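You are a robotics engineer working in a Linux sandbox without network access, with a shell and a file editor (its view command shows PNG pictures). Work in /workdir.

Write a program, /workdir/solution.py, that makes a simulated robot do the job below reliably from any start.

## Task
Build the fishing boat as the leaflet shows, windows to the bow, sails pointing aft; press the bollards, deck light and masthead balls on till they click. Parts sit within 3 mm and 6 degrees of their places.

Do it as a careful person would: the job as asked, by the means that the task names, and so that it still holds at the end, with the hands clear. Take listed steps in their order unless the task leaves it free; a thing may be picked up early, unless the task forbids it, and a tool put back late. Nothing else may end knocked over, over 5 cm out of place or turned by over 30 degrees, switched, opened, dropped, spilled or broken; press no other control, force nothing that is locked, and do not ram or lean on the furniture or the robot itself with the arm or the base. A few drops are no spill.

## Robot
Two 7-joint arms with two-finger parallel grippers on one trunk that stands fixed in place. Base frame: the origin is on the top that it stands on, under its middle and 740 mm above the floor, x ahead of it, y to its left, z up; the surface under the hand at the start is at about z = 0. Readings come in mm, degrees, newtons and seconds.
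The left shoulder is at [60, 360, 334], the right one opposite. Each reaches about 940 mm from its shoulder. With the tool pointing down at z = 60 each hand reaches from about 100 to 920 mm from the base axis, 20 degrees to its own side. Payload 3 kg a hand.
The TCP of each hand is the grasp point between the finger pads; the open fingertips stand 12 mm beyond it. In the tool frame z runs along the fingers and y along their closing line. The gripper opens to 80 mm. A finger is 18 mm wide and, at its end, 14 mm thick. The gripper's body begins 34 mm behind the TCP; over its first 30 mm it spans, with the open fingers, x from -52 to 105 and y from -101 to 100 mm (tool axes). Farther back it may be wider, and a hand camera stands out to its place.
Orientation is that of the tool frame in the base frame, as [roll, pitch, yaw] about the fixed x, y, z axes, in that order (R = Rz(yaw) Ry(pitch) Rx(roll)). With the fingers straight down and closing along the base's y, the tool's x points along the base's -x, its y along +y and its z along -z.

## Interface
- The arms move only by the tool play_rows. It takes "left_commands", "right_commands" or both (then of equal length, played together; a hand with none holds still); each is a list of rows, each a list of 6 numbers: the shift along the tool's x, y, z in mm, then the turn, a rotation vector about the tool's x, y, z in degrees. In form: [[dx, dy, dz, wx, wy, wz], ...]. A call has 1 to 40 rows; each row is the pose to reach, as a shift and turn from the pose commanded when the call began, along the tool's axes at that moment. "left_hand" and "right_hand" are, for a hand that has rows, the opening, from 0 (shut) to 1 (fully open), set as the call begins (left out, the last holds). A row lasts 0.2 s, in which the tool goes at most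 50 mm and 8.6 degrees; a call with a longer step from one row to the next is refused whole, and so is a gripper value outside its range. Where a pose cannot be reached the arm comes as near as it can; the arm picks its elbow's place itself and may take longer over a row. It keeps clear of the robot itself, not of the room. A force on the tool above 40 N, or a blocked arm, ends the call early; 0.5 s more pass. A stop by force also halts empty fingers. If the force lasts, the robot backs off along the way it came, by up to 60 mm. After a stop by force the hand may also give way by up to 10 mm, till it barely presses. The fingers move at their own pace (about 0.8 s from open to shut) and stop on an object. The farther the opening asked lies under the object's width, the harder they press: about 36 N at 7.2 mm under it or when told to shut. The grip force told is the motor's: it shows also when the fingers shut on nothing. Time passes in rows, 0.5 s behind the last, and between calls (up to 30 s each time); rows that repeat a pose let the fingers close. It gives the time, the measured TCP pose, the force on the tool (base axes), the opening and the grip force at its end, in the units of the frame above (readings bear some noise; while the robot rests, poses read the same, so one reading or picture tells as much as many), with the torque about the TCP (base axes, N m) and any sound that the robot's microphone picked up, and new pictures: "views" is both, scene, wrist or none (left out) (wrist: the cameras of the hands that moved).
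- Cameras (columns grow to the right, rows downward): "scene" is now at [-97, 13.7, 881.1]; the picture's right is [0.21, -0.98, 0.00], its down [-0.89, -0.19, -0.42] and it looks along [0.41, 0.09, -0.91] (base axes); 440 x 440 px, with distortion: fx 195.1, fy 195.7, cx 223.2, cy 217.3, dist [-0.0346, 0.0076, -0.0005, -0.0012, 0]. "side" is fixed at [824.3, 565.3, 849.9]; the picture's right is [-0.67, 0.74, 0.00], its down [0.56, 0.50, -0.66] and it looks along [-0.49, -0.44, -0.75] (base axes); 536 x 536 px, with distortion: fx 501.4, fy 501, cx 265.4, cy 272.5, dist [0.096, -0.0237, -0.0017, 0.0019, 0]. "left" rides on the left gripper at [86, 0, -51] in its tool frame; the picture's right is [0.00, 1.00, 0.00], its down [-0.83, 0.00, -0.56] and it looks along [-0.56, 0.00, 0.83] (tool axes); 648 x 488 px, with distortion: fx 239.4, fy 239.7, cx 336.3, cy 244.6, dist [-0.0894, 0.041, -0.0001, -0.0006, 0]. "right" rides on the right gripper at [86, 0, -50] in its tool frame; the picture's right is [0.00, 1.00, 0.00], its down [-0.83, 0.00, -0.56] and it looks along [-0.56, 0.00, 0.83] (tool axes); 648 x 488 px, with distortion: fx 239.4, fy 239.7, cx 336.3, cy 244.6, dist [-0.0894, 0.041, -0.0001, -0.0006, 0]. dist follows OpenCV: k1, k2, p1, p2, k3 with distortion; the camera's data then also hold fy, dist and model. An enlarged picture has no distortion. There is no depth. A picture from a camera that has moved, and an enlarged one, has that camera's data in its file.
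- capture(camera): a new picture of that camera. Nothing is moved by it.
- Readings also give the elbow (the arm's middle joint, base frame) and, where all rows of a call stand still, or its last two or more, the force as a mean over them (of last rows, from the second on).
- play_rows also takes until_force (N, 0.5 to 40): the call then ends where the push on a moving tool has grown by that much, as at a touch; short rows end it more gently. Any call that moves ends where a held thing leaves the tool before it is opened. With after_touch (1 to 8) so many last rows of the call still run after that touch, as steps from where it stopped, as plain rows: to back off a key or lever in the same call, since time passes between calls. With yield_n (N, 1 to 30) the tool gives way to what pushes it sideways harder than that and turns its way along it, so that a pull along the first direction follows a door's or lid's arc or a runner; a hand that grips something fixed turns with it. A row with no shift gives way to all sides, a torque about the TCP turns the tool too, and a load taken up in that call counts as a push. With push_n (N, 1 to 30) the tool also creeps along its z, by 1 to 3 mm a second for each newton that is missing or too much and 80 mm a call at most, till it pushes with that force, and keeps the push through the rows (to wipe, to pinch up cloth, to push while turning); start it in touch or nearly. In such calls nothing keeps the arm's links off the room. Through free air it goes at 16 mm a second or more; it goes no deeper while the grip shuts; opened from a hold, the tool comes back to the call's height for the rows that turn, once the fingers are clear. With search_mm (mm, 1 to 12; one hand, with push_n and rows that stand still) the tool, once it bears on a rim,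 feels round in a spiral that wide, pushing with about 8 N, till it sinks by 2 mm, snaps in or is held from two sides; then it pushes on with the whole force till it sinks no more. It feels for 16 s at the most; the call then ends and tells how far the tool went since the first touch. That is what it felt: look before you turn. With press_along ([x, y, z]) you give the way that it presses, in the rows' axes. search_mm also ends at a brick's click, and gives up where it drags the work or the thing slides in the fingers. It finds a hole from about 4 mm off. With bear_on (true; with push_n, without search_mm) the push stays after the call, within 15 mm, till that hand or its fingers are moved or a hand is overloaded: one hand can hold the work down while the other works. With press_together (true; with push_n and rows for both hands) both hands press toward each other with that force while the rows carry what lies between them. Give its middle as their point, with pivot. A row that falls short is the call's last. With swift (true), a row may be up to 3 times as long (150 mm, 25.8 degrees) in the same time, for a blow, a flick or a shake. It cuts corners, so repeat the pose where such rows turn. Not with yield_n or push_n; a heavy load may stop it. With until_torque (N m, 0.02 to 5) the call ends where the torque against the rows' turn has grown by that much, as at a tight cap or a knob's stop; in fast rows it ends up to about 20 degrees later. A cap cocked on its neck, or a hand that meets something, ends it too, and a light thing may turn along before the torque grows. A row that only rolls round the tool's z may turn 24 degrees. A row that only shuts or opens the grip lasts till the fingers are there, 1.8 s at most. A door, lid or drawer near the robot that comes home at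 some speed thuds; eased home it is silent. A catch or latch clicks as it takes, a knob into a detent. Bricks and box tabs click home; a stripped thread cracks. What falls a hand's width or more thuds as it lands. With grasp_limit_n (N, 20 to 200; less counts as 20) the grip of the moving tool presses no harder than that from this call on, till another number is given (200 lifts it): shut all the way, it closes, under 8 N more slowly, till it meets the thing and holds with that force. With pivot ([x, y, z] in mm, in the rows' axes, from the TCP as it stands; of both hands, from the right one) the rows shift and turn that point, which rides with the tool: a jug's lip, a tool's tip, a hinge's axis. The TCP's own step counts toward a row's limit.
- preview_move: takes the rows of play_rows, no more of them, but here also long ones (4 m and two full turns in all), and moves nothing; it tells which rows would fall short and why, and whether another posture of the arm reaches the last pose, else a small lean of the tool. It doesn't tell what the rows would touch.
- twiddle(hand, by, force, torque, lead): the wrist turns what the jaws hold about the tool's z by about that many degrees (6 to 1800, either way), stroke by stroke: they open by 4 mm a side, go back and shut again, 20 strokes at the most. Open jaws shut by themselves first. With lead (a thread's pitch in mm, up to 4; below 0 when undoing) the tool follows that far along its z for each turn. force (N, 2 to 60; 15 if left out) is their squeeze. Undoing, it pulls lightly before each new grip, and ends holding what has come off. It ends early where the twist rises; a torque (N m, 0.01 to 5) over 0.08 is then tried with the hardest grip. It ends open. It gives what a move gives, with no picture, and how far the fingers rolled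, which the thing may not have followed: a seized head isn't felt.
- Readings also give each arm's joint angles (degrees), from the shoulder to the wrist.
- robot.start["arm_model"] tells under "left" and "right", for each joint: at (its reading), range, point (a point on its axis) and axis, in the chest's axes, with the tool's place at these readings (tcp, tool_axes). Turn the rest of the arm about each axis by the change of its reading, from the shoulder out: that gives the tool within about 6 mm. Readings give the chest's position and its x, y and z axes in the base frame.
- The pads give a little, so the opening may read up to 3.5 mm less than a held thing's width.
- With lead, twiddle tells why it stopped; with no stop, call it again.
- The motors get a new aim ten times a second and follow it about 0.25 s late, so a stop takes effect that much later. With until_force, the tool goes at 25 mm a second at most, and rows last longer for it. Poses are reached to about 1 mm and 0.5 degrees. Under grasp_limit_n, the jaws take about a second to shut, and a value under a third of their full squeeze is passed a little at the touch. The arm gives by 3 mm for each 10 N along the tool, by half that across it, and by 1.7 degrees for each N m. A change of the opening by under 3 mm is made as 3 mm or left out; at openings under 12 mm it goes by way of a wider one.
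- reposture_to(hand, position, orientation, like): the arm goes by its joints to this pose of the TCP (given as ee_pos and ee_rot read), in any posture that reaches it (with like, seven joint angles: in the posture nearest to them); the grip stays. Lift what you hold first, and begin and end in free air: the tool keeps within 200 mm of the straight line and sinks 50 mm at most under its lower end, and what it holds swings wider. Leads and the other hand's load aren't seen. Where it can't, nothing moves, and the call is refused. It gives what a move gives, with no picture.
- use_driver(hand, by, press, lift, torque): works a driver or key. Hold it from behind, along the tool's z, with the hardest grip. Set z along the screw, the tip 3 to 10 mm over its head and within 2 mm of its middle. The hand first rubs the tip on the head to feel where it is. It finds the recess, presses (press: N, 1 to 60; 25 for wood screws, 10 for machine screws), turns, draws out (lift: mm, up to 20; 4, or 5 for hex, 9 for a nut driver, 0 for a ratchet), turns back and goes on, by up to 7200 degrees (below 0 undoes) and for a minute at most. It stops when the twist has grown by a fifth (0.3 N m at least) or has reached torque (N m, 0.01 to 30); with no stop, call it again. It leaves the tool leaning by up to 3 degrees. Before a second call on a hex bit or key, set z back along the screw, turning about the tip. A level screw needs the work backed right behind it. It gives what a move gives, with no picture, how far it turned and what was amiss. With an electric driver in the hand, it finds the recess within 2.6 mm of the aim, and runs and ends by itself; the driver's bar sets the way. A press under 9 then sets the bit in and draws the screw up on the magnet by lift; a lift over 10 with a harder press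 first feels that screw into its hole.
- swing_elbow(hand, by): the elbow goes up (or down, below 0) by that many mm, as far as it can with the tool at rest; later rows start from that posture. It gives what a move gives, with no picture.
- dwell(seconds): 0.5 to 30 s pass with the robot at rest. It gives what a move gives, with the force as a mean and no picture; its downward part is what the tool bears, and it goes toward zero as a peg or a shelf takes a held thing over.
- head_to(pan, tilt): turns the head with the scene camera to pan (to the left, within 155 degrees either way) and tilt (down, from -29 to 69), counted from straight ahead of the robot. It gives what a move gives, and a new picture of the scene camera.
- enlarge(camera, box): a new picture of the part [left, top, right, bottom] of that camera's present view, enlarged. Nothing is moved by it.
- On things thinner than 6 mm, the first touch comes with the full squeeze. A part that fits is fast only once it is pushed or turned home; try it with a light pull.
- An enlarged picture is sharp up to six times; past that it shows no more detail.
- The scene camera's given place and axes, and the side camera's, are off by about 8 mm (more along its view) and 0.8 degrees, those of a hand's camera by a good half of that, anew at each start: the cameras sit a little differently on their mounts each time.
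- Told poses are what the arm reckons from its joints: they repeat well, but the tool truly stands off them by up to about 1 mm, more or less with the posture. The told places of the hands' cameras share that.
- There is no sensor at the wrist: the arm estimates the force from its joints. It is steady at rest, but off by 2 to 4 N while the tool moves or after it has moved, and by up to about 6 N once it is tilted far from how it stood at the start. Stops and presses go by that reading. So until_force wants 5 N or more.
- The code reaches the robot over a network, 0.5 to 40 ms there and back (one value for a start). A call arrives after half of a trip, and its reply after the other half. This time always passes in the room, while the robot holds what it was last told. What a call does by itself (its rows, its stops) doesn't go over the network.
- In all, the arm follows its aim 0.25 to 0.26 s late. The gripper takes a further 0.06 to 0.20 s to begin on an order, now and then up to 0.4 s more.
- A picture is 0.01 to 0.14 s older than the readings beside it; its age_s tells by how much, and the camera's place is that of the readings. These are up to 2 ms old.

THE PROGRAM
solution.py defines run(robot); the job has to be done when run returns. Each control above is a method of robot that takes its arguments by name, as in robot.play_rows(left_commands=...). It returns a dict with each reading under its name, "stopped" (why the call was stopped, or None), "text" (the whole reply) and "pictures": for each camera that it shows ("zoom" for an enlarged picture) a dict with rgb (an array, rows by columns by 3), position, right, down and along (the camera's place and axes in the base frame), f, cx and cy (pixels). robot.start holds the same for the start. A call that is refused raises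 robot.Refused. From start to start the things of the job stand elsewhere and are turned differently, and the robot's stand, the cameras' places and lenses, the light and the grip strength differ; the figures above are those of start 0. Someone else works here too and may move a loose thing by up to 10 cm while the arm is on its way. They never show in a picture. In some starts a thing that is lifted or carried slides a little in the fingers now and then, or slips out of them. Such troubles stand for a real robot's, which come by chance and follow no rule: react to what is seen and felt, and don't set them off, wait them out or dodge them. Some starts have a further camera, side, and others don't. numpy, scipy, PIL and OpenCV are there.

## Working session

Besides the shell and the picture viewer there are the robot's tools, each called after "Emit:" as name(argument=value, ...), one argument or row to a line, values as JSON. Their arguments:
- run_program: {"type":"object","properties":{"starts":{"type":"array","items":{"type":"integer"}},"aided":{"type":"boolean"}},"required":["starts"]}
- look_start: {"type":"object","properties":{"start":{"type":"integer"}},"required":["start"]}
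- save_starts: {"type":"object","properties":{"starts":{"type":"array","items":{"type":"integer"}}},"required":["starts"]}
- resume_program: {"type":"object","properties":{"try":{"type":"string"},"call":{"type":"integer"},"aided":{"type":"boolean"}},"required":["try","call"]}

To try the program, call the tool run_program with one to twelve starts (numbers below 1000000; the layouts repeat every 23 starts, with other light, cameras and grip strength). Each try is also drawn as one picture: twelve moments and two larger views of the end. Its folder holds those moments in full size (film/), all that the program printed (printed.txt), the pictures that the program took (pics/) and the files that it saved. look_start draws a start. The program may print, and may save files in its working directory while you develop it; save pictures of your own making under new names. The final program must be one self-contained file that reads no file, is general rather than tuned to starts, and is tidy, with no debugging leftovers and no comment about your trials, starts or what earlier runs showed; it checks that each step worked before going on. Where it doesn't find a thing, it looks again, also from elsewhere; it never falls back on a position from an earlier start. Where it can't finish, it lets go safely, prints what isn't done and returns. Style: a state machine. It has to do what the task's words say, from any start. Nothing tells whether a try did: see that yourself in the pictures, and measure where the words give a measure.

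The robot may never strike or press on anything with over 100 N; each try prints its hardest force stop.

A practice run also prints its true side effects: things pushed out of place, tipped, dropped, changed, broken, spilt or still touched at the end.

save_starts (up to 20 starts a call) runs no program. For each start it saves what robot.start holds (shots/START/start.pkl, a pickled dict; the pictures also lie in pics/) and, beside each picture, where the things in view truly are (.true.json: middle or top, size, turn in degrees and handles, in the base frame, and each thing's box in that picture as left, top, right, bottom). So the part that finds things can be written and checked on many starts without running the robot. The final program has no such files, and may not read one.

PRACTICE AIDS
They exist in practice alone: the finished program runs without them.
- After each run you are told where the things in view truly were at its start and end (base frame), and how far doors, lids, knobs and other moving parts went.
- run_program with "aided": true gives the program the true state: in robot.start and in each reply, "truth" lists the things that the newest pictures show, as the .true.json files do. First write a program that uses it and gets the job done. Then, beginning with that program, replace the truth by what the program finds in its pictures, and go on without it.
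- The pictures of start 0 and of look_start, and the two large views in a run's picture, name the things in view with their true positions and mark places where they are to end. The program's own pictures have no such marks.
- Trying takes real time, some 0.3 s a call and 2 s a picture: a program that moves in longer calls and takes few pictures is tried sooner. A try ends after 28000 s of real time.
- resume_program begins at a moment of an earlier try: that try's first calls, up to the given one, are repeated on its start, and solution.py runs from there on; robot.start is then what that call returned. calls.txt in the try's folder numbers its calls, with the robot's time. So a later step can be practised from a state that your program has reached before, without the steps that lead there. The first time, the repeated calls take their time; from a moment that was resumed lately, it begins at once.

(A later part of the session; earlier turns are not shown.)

View /workdir/v/a.png

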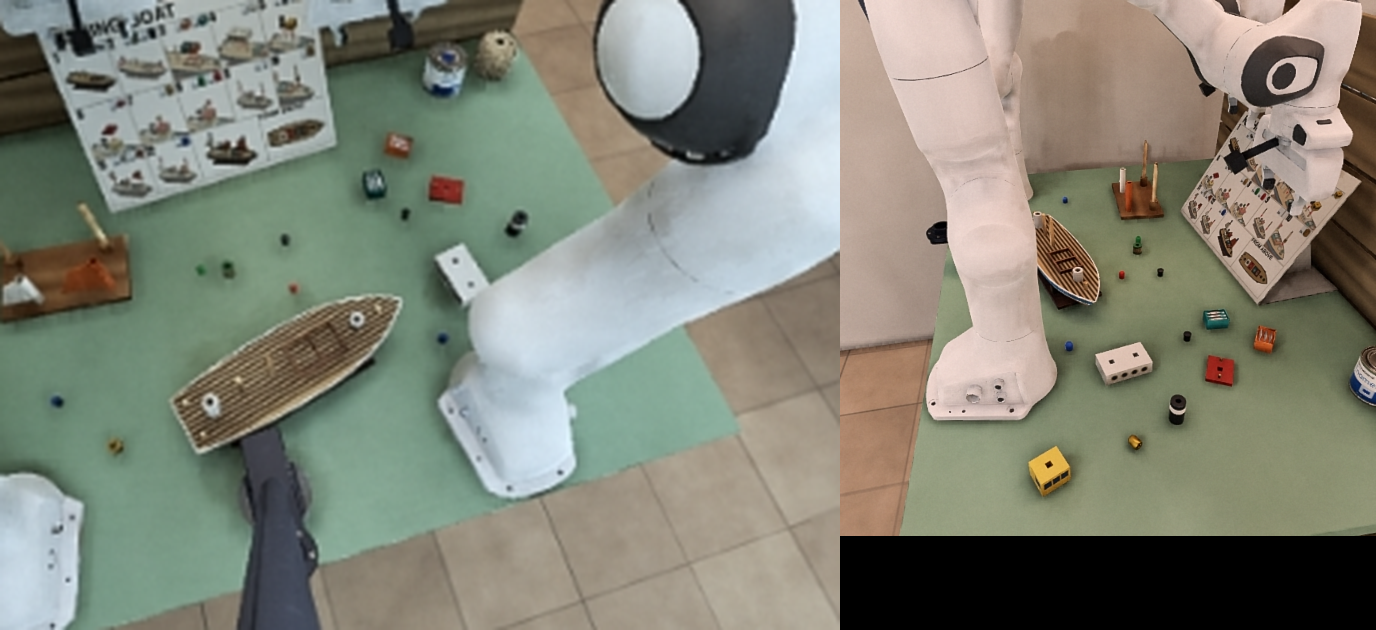

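```bash
cd /workdir && cat > /tmp/e8.py <<'EOF'
import sys; sys.path.insert(0,'dev'); from ed import *
G,J='src/g_plan.py','src/j_builder.py'
sub(G,"ROUGH_LEAN = 0.35 ","HULL_SLIDE = 40.0       # how far the hull is moved where it shuts a part in\nRIM_OPENING = 68.0      # the fingers' opening round the rim of its hold\nROUGH_LEAN = 0.35 ")
sub(G,"    def seats(self, step):",'''    def rim_grip(self, arm, idle):
        """A reach that puts the fingers round the rim of the hull's hold."""
        options = grid(span(24, 8), [0.0, 180.0])
        poses = self.world.hull.pose @ [tool_pose([HOLD + x, 0, DECK + FINGERTIP + 2], yaw) for x, yaw in options]
        costs = np.abs(options[:, 0] + 16) / 16 + self.hand_costs(poses, APPROACH, RIM_OPENING)
        return self.reach(arm, poses, costs, APPROACH, idle=idle)

    def seats(self, step):''')
between(G,"    def boxed_in(self, todo, step, bare):",None,'''    def cost_aside(self, part, bare):
        transfer = self.transfer(part, self.free_spots(part, bare), self.rough_picks(part))
        return transfer.cost if transfer else np.inf

    def boxed_in(self, todo, step, bare):
        """Whether a step's part will be out of the hands' reach, or much harder to take, when its turn comes."""
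        part = self.world.parts[step]
        with self.ahead(todo, step):
            if self.fitting(step):
                return False
            later = self.cost_aside(part, bare)
        return later == np.inf or self.cost_aside(part, bare) < later - 3

    def hull_slide(self, part, bare):
        """The shift of the hull that frees a part, if no hand could take it even with the other parts gone; or None."""
        world, hull = self.world, self.world.hull
        skin = carry(hull.pose, HULL.shape.surface(8))
        shifts = [shift for shift in circle(HULL_SLIDE, 0, count=12)
                  if world.clearance(skin + shift, 10, world.riders(hull)).min() > 8]
        shifts.sort(key=lambda shift: -np.linalg.norm(skin + shift - part.pose[:3, 3], axis=1).min())

        def cost(shift):
            with world.supposing({hull: (shifted(hull.pose, shift), None)}):
                return self.cost_aside(part, bare)

        with world.supposing({other: (frame(-1000 * UP), None) for other in world.parts.values() if other is not part}):
            costs = [cost(shift) for shift in shifts[:5]] if cost(np.zeros(3)) == np.inf else []
        return shifts[np.argmin(costs)] if min(costs, default=np.inf) < np.inf else None
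''')
sub(J,"    PLAN = enum.auto()\n","    SURVEY = enum.auto()\n    MAKE_ROOM = enum.auto()\n    PLAN = enum.auto()\n")
sub(J,"""        if self.cramped is None:
            self.cramped = {parts[step]: 4 for step in self.todo[1:] if planner.boxed_in(self.todo, step, bare)}
""","")
sub(J,"""            self.hints = []
            return State.PLAN
""","""            self.hints = []
            return State.SURVEY if self.cramped is None else State.PLAN
""")
sub(J,"    def next_transfer(self):",'''    def survey(self):
        """Finds the parts that the growing boat would box in, and whether the hull shuts one of them in already."""
        planner, parts, bare = self.planner, self.world.parts, self.scout.cells[self.scout.bare]
        self.cramped = {parts[step]: 4 for step in self.todo if planner.boxed_in(self.todo, step, bare)}
        for part in self.cramped if self.slide is None else ():
            self.slide = planner.hull_slide(part, bare)
            if self.slide is not None:
                return State.MAKE_ROOM
        return State.PLAN

    def make_room(self):
        """Slides the hull a little over the table, holding it by the rim of its hold."""
        hull, slide = self.world.hull, self.slide
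        planned, self.cramped, self.slide = hull.pose, None, None
        hand = self.go_best(self.planner.rim_grip)
        if hand:
            hand.release(RIM_OPENING)
            if not self.scout.scan(hand):
                return State.LOOK_ROUND
            hand.dive()
            if not hand.glide(hull.pose @ inverse(planned) @ raised(hand.pose, -APPROACH), 5, until_force=10):
                raise Blocked("the fingers didn't get round the rim of the hold")
            hand.play(STANDSTILL, 0)
            start = hand.pose
            hand.glide(shifted(start, slide), 3, until_force=20)
            hull.put(shifted(hull.pose, (hand.pose - start)[:3, 3] * [1, 1, 0]))
            hull.evidence, self.unconfirmed = 0.0, [hull]
            hand.release(RIM_OPENING)
            hand.withdraw()
        self.slide = slide
        return State.SEARCH

    def next_transfer(self):''')
sub(J,"        self.attempts = Counter() ","        self.slide = None           # the shift of the hull that makes room for one of them; it is made only once\n        self.attempts = Counter() ")
sub(J,"        for step in self.todo[1:]:\n            transfer = self.cramped.get","        for step in self.todo[1:]:\n            transfer = self.cramped.get")
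sub('dev/p2.py',"    if only: b.cramped={}\n","""    if only: b.cramped={}
    else:
        for _ in range(2):
            st=b.survey(); _print(n,'cramped',[s.name for s in STEPS if W.parts[s] in b.cramped],'%.0fs'%(time.time()-t00),flush=True)
            if st is State.PLAN: break
            rs=[b.planner.rim_grip(a,b.planner.idles(a)[0]) for a in W.arms]; _print(n,'SLIDE',b.slide,[r and round(r.cost,1) for r in rs]); W.hull.put(shifted(W.hull.pose,b.slide))
""")
sub('dev/tail.py',"            b.run(State.PLAN)","            b.run(State.SURVEY)")
EOF
python3 /tmp/e8.py; python3 build.py dev/tail.py dev/opt.py; time python3 dev/p2.py 30_22 | cut -c1-200
```

```text
Traceback (most recent call last):
  File "/workdir/dev/p2.py", line 49, in <module>
    else: offline(a,only)
          ~~~~~~~^^^^^^^^
  File "/workdir/dev/p2.py", line 28, in offline
    st=b.survey(); _print(n,'cramped',[s.name for s in STEPS if W.parts[s] in b.cramped],'%.0fs'%(time.time()-t00),flush=True)
  File "/workdir/dev/_all.py", line 2984, in w
    say('==',name,step,'t=%.0f'%REC.t); G['STATE']=name
                                ^^^^^
AttributeError: type object 'R' has no attribute 't'

real	0m0.669s
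user	0m0.722s
sys	0m0.094s
```

```bash
cd /workdir && sed -i 's/^class R: n=0$/class R: n=0; t=0; f=None/' dev/p2.py dev/ev.py; time python3 dev/p2.py 30_22 | cut -c1-200
```

```text
30_22 cramped ['fore masthead ball'] 30s
30_22 SLIDE [20.  34.6  0. ] [None, np.float64(5.7)]
30_22 cramped ['mast collar'] 52s
30_22 winch drum     ASIDE mast collar right cost 7.5 (pick 6.8 place 0.7) w19/35 grip [-0.2 -0.  16.3][0, -1, 0, -3, 0, 6] tilt 4 slant 5/4 3.2s 1 1 1 0.1s
30_22 fore masthead  ASIDE fore masthead ball right cost 29.2 (pick 25.9 place 3.3) w15/80 grip [ 3.4  0.  17.1][-3, -24, -4, 8, 0, -9] tilt 52 slant 52/52 1.7s 1 3 2 0.4s
30_22 total 78s
real	1m18.979s
user	1m17.934s
sys	0m0.435s
```

```bash
cd /workdir && cat > /tmp/n.py <<'EOF'
import sys; sys.argv=['x']
exec(open('/workdir/dev/p2.py').read().split("VERB=0")[0])
b=load('30_22'); W=b.world; P=b.planner; step=STEPS[-2]; part=W.parts[step]; bare=b.scout.cells[b.scout.bare]; hull=W.hull
for d in (45,):
  for sh in circle(d,0,count=12)[[0,1,2,3,4,5]]:
    with W.supposing({hull:(shifted(hull.pose,sh),None)}):
        cl=W.clearance(carry(hull.pose,HULL.shape.surface(8)),10,W.riders(hull)).min()
        with W.supposing({o:(frame(-1000*UP),None) for o in W.parts.values() if o is not part}): T=P.transfer(part,P.free_spots(part,bare),P.rough_picks(part))
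        with P.ahead(list(STEPS),step): c=P.cost_aside(part,bare)
    _print(sh,'%.0f'%cl,tr(T).split(' q ')[0][20:],'later %.1f'%c,flush=True)
EOF
python3 /tmp/n.py
```

```text
[45.  0.  0.] 10  later inf
[39.  22.5  0. ] 10 ball right cost 35.4 (pick 31.9 place 3.4) w15/80 grip [ 6.   0.  16.6][-2, -26, -2, 3, 0, -5] tilt 52 slant 52/52 later 37.2
[22.5 39.   0. ] 10 ball right cost 29.2 (pick 26.1 place 3.1) w15/80 grip [ 6.7  0.  15.4][0, -27, 0, 0, 0, 0] tilt 50 slant 50/50 later 30.2
[ 0. 45.  0.] 10 ball right cost 30.6 (pick 27.3 place 3.3) w15/79 grip [ 5.8  0.  17.1][-1, -25, -1, 2, 0, -4] tilt 53 slant 53/53 later 29.6
[-22.5  39.    0. ] 10 ball right cost 31.9 (pick 29.3 place 2.5) w15/77 grip [ 5.9  0.  17. ][0, -25, -1, 0, 0, -3] tilt 49 slant 49/49 later 39.6
[-39.   22.5   0. ] 3 ball left cost 46.1 (pick 41.4 place 3.9) w15/68 grip [ 7.8  0.  16.2][-4, 16, -5, -16, 0, 12] tilt 52 slant 52/52 later 46.1
```

```bash
cd /workdir && cat > dev/lint.py <<'EOF'
import ast,re,collections,glob
files=['src/head.py']+sorted(glob.glob('src/[a-z]_*.py')); src=''.join(open(f).read() for f in files)
t=ast.parse(src); uses=collections.Counter()
for n in ast.walk(t):
    if isinstance(n,ast.Name) and isinstance(n.ctx,ast.Load): uses[n.id]+=1
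    if isinstance(n,ast.Attribute) and isinstance(n.ctx,ast.Load): uses[n.attr]+=1
states={m.lower() for m in re.findall(r'(\w+) = enum.auto',src)}
top=set()
for n in t.body:
    if isinstance(n,(ast.FunctionDef,ast.ClassDef)): top.add(n.name)
    if isinstance(n,ast.Assign): top|={x.id for a in n.targets for x in ast.walk(a) if isinstance(x,ast.Name)}
    if isinstance(n,(ast.Import,ast.ImportFrom)): top|={a.asname or a.name for a in n.names}
print('unused top',[x for x in top if not uses[x]])
for n in ast.walk(t):
    if isinstance(n,ast.FunctionDef):
        if not uses[n.name] and n.name not in states and not n.name.startswith('__'): print('unused def',n.name)
        st={x.id for x in ast.walk(n) if isinstance(x,ast.Name) and isinstance(x.ctx,ast.Store)}|{a.arg for a in n.args.args}; ld={x.id for x in ast.walk(n) if isinstance(x,ast.Name) and isinstance(x.ctx,ast.Load)}
        if st-ld-{'_','self'}: print('unused local',n.name,st-ld-{'_','self'})
        if st&top: print('shadows',n.name,st&top)
    if isinstance(n,ast.Attribute) and isinstance(n.ctx,ast.Store) and not uses[n.attr]: print('unread attr',n.attr)
for f in files:
    L=open(f).read().split('\n')
    for i,l in enumerate(L):
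        if len(l)>120: print(f,i+1,len(l))
        if l!=l.rstrip(): print(f,i+1,'trailing')
        if i>2 and l and not any(L[i-3:i]): print(f,i+1,'3 blanks')
EOF
python3 dev/lint.py; cat build.py
```

```text
unused top ['dijkstra']
shadows circle {'angle'}
shadows turns {'angle'}
shadows picks {'leaning'}
shadows leaning {'turns'}
shadows viewpoint {'angle'}
shadows measure_grip {'turns'}
shadows measure_lean {'sail'}
src/c_vision.py 154 126
src/d_kit.py 128 122
src/e_arm.py 147 121
src/f_world.py 118 122
src/g_plan.py 70 3 blanks
src/g_plan.py 130 122
src/g_plan.py 168 125
src/g_plan.py 295 123
src/h_hand.py 213 121
src/i_scout.py 84 122
src/i_scout.py 241 122
src/i_scout.py 319 123
src/i_scout.py 436 124
src/i_scout.py 444 123
import glob,sys
src=[ '/workdir/src/head.py']+sorted(glob.glob('/workdir/src/[a-z]_*.py'))
def text(extra=()): return '\n'.join(open(f).read().rstrip('\n')+'\n' for f in src+list(extra))
if __name__=='__main__':
    open('/workdir/solution.py','w').write(text(sys.argv[1:]))
```

```bash
cd /workdir && p(){ sed -n "$2p" src/$1; }; p c_vision.py 154,155; p d_kit.py 128,129; p e_arm.py 147; p f_world.py 118,119; p g_plan.py 130,131;p g_plan.py 168; p g_plan.py 295; p h_hand.py 213,214; p i_scout.py 84; p i_scout.py 241;p i_scout.py 319; p i_scout.py 436; p i_scout.py 444; grep -n -A4 "def circle" src/*.py | cut -d- -f3-; cat src/a_geometry.py | grep -n -A3 "def raised\|def lean_of\|def span"
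```

```text
    allowed(points) tells which points count. Returns (score, pose) for each, the best first. A score of 1 is a perfect match.
    """
BOLLARD = Kind(Shape([lathe([(6.4, 0), (6.4, 8.3)]), lathe([(6.4, 8.3), (7.5, 15.4), (5.8, 17), (1.5, 18.2)])], step=0.6),
               ("black",), widths=(15,), holds=(11, 13), grippable=(0, 16), clicks=True)
            q6 = np.degrees(np.arctan2(in4[:, 0] * np.cos(np.radians(q5)), in4[:, 2]) - np.arctan2(in6[:, 0], in6[:, 2]))
            middle, half = carry(pose, thing.shape.middle), np.abs(pose[:3, :3]) @ (thing.shape.high - thing.shape.middle)
            if np.all((lowest < middle + half) & (highest > middle - half)):
                     + np.hypot(roll, skew) / 6 + np.abs(shift) / 6 + np.maximum(np.abs(skew) - 15, 0) / 2 * (not length))
    return found
            room[alive] = np.where((found < 0) | (share > 0) | (heights[alive] == 0), np.minimum(room[alive], found), enough)
            bounds = np.array([(-36, low - 5, -length / 2 - 9, -16, -42, -28), (66, high + 8, length / 2 + 9, 16, 42, 28)])
        view.robot = [(PALM, view.tool), self.world.beads(self.arm, False), self.world.beads(self.world.other(self.arm)),
                      *((FINGER, view.tool @ pose) for pose in finger_poses(self.opening))]
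    odds = 1 / (1 + 0.03 * np.hypot(np.linalg.norm(turns * [1, 1, 0.4], axis=1)[:, None], np.linalg.norm(shifts, axis=1)))
            worth[left] += reach ** -2 / (1 + (np.linalg.norm(self.cells[left] - point * [1, 1, 0], axis=1) / reach) ** 4)
        return kind.rests[:1 + kind.ways.index(STANDS)] if STANDS in kind.ways and kind not in self.tumbled else kind.rests
        swings, slides = span(20 * size, 1 / lever), grid(span(8 * size, 0.5), [0], span(5, 0.5) + (4.5 if pressed else -3))
        for pose, widths in (before, (4, 3, 2)), (search(view, shape, poses, slides @ pads[:3, :3].T, odds), (6, 4, 3, 2)):
src/b_shapes.py:7:def circle(radius, z, x=0.0, y=0.0, count=32):
    angle = np.arange(count) * 2 * math.pi / count
    return np.c_[x + radius * np.cos(angle), y + radius * np.sin(angle), np.full(count, float(z))]


47:def raised(poses, heights, lean=0.0):
48-    """The poses moved up; with a lean, they also draw back against the way that their z points."""
49-    out = poses.copy()
50-    out[..., :3, 3] += np.asarray(heights)[..., None] * (UP - lean * poses[..., :3, 2] * [1, 1, 0])
--
76:def lean_of(pose):
77-    """The angle between a pose's z axis and the vertical."""
78-    return math.degrees(math.acos(np.clip(pose[2, 2], -1, 1)))
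79-
--
95:def span(reach, step):
96-    """Values from -reach to reach that include zero."""
97-    count = int(math.ceil(reach / step - 1e-9))
98-    return np.arange(-count, count + 1) * float(step)
```

```bash
cd /workdir && cat > /tmp/e9.py <<'EOF'
import sys; sys.path.insert(0,'dev'); from ed import *
B,C,D,E,F,G,H,I,J=[f'src/{n}.py' for n in 'b_shapes c_vision d_kit e_arm f_world g_plan h_hand i_scout j_builder'.split()]
sub('src/head.py',"from scipy.sparse.csgraph import dijkstra\n","")
sub(B,"""    angle = np.arange(count) * 2 * math.pi / count
    return np.c_[x + radius * np.cos(angle), y + radius * np.sin(angle), np.full(count, float(z))]""","""    around = np.arange(count) * 2 * math.pi / count
    return np.c_[x + radius * np.cos(around), y + radius * np.sin(around), np.full(count, float(z))]""")
sub(C,"    allowed(points) tells which points count. Returns (score, pose) for each, the best first. A score of 1 is a perfect match.\n","    allowed(points) tells which points count. Returns (score, pose) for each, the best first; 1 is a perfect match.\n")
sub(D,"""BOLLARD = Kind(Shape([lathe([(6.4, 0), (6.4, 8.3)]), lathe([(6.4, 8.3), (7.5, 15.4), (5.8, 17), (1.5, 18.2)])], step=0.6),
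               ("black",),""","""BOLLARD = Kind(Shape([lathe([(6.4, 0), (6.4, 8.3)]), lathe([(6.4, 8.3), (7.5, 15.4), (5.8, 17), (1.5, 18.2)])],
                     step=0.6),
               ("black",),""")
sub(E,"""    angle = np.radians(degrees)
    out = np.zeros(angle.shape + (3, 3))""","""    radians = np.radians(degrees)
    out = np.zeros(radians.shape + (3, 3))""")
sub(E,"np.cos(angle)\n    out[..., b, a], out[..., a, b] = np.sin(angle), -np.sin(angle)","np.cos(radians)\n    out[..., b, a], out[..., a, b] = np.sin(radians), -np.sin(radians)")
s=open(E).read(); import re; s=re.sub(r'\bturns\(', 'rotations(', s); open(E,'w').write(s)
sub(E,"            q6 = np.degrees(np.arctan2(in4[:, 0] * np.cos(np.radians(q5)), in4[:, 2]) - np.arctan2(in6[:, 0], in6[:, 2]))","            q6 = np.degrees(np.arctan2(in4[:, 0] * np.cos(np.radians(q5)), in4[:, 2])\n                            - np.arctan2(in6[:, 0], in6[:, 2]))")
sub(F,"""            pose = thing.pose
            middle, half = carry(pose, thing.shape.middle), np.abs(pose[:3, :3]) @ (thing.shape.high - thing.shape.middle)
""","""            pose, shape = thing.pose, thing.shape
            middle, half = carry(pose, shape.middle), np.abs(pose[:3, :3]) @ (shape.high - shape.middle)
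""")
sub(F,"np.minimum(found[near], thing.shape.distance(","np.minimum(found[near], shape.distance(")
s=open(G).read(); s=s.replace('\n\n\n\n','\n\n\n').replace('turns_','turns').replace('leaning = ','tilted = ').replace('@ leaning','@ tilted'); open(G,'w').write(s)
sub(G,"""    found["cost"] = (np.abs(tilt) / 7""","""    spinning = 0 if length else np.maximum(np.abs(skew) - 15, 0)        # a round part may spin out of line instead
    found["cost"] = (np.abs(tilt) / 7""")
sub(G," + np.maximum(np.abs(skew) - 15, 0) / 2 * (not length))"," + spinning / 2)")
sub(G,"            room[alive] = np.where((found < 0) | (share > 0) | (heights[alive] == 0), np.minimum(room[alive], found), enough)","            counts = (found < 0) | (share > 0) | (heights[alive] == 0)\n            room[alive] = np.where(counts, np.minimum(room[alive], found), enough)")
sub(G,"(-36, low - 5, -length / 2 - 9, -16, -42, -28), (66,","(-36, low - 5, -length / 2 - 9, -16, -42, -28),\n                               (66,")
sub(G,"tool_pose(point, yaw, 28 - angle) @ frame(-sight) for angle, yaw in options","tool_pose(point, yaw, 28 - aslant) @ frame(-sight) for aslant, yaw in options")
sub(H,"""        view.robot = [(PALM, view.tool), self.world.beads(self.arm, False), self.world.beads(self.world.other(self.arm)),
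                      *((FINGER, view.tool @ pose) for pose in finger_poses(self.opening))]""","""        view.robot = [self.world.beads(self.arm, False), self.world.beads(self.world.other(self.arm)),
                      (PALM, view.tool), *((FINGER, view.tool @ pose) for pose in finger_poses(self.opening))]""")
sub(I,"    odds = 1 / (1 + 0.03 * np.hypot(np.linalg.norm(turns * [1, 1, 0.4], axis=1)[:, None], np.linalg.norm(shifts, axis=1)))\n    return search(view, kind.shape, [pose @ frame(rotation=spin(turn)) for turn in turns], shifts, odds)",
"    away = np.hypot(np.linalg.norm(turns * [1, 1, 0.4], axis=1)[:, None], np.linalg.norm(shifts, axis=1))\n    poses = [pose @ frame(rotation=spin(turn)) for turn in turns]\n    return search(view, kind.shape, poses, shifts, 1 / (1 + 0.03 * away))")
sub(I,"            worth[left] += reach ** -2 / (1 + (np.linalg.norm(self.cells[left] - point * [1, 1, 0], axis=1) / reach) ** 4)","            away = np.linalg.norm(self.cells[left] - point * [1, 1, 0], axis=1)\n            worth[left] += reach ** -2 / (1 + (away / reach) ** 4)")
sub(I,"        return kind.rests[:1 + kind.ways.index(STANDS)] if STANDS in kind.ways and kind not in self.tumbled else kind.rests","        if kind in self.tumbled or STANDS not in kind.ways:\n            return kind.rests\n        return kind.rests[:1 + kind.ways.index(STANDS)]")
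sub(I,"        swings, slides = span(20 * size, 1 / lever), grid(span(8 * size, 0.5), [0], span(5, 0.5) + (4.5 if pressed else -3))\n        twists = span(15 * part.kind.swivels, 1.5)\n","        swings, twists = span(20 * size, 1 / lever), span(15 * part.kind.swivels, 1.5)\n        slides = grid(span(8 * size, 0.5), [0], span(5, 0.5) + (4.5 if pressed else -3))\n")
sub(I,"        fits = []\n        for pose, widths in (before, (4, 3, 2)), (search(view, shape, poses, slides @ pads[:3, :3].T, odds), (6, 4, 3, 2)):\n","        fits, moved = [], search(view, shape, poses, slides @ pads[:3, :3].T, odds)\n        for pose, widths in (before, (4, 3, 2)), (moved, (6, 4, 3, 2)):\n")
sub(I,"        hand.stand(view.tool)\n        return fits\n","        hand.stand(view.tool)\n")
sub(I,"""        world, sail = self.world, next(step for step in STEPS if step.on is mast and step.racked)
        bottom = sail.seat[2] - mast.seat[2]
        shape = rigged_mast_shape(bottom, bottom + sail.kind.shape.high[2])
        view.screens = world.screens([world.parts[mast], world.parts[sail]])""","""        world, rigging = self.world, next(step for step in STEPS if step.on is mast and step.racked)
        bottom, canvas = rigging.seat[2] - mast.seat[2], world.parts[rigging]
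        shape = rigged_mast_shape(bottom, bottom + canvas.shape.high[2])
        view.screens = world.screens([world.parts[mast], canvas])""")
sub(I,"        world.parts[sail].put(pose @ frame(bottom * UP, yaw_of(world.parts[sail].local)), world.hull)","        canvas.put(pose @ frame(bottom * UP, yaw_of(canvas.local)), world.hull)")
sub('dev/tail.py',"' '.join('%.2f'%f[1] for f in r or [])","' '.join('%.2f'%f for f in FITS[-2:])")
sub('dev/tail.py',"_mg=Scout.measure_grip\n","_mg=Scout.measure_grip\nFITS=[]; _fit=fit\ndef fit(*a,**k):\n    r=_fit(*a,**k); FITS.append(r[1]); del FITS[:-2]; return r\n")
EOF
python3 /tmp/e9.py; python3 dev/lint.py; grep -n "turns(\|rotations(" src/*.py | wc -l; printf "OPT['stop']=None\nATTEMPTS=30\n" > dev/opt.py; python3 build.py dev/tail.py dev/opt.py; python3 dev/p2.py v roof 30_10 | cut -c1-150; cp -r src bak/src_13; sed -n '/if __name__/,$p' dev/replay.py | head -20
```

```text
unused top []
6
30_10 cabin roof     ASIDE cabin roof left cost 17.9 (pick 15.6 place 2.3) w46/58 grip [ 0.  19.6 15.2][0, 0, 0, 0, 0, 0] tilt 20 slant 20/20 q [ 28. 
30_10 cabin roof     right cost 8.2 (pick 6.3 place 1.3) w58/70 grip [ 8.   0.  13.6] tilt 0 slant 0/0 q [-14.  -2.   3. 169.   0.  13. -11.] -> [ 52.
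30_10 total 5s
if __name__=='__main__': replay(sys.argv[1],*map(int,sys.argv[2:]))
```

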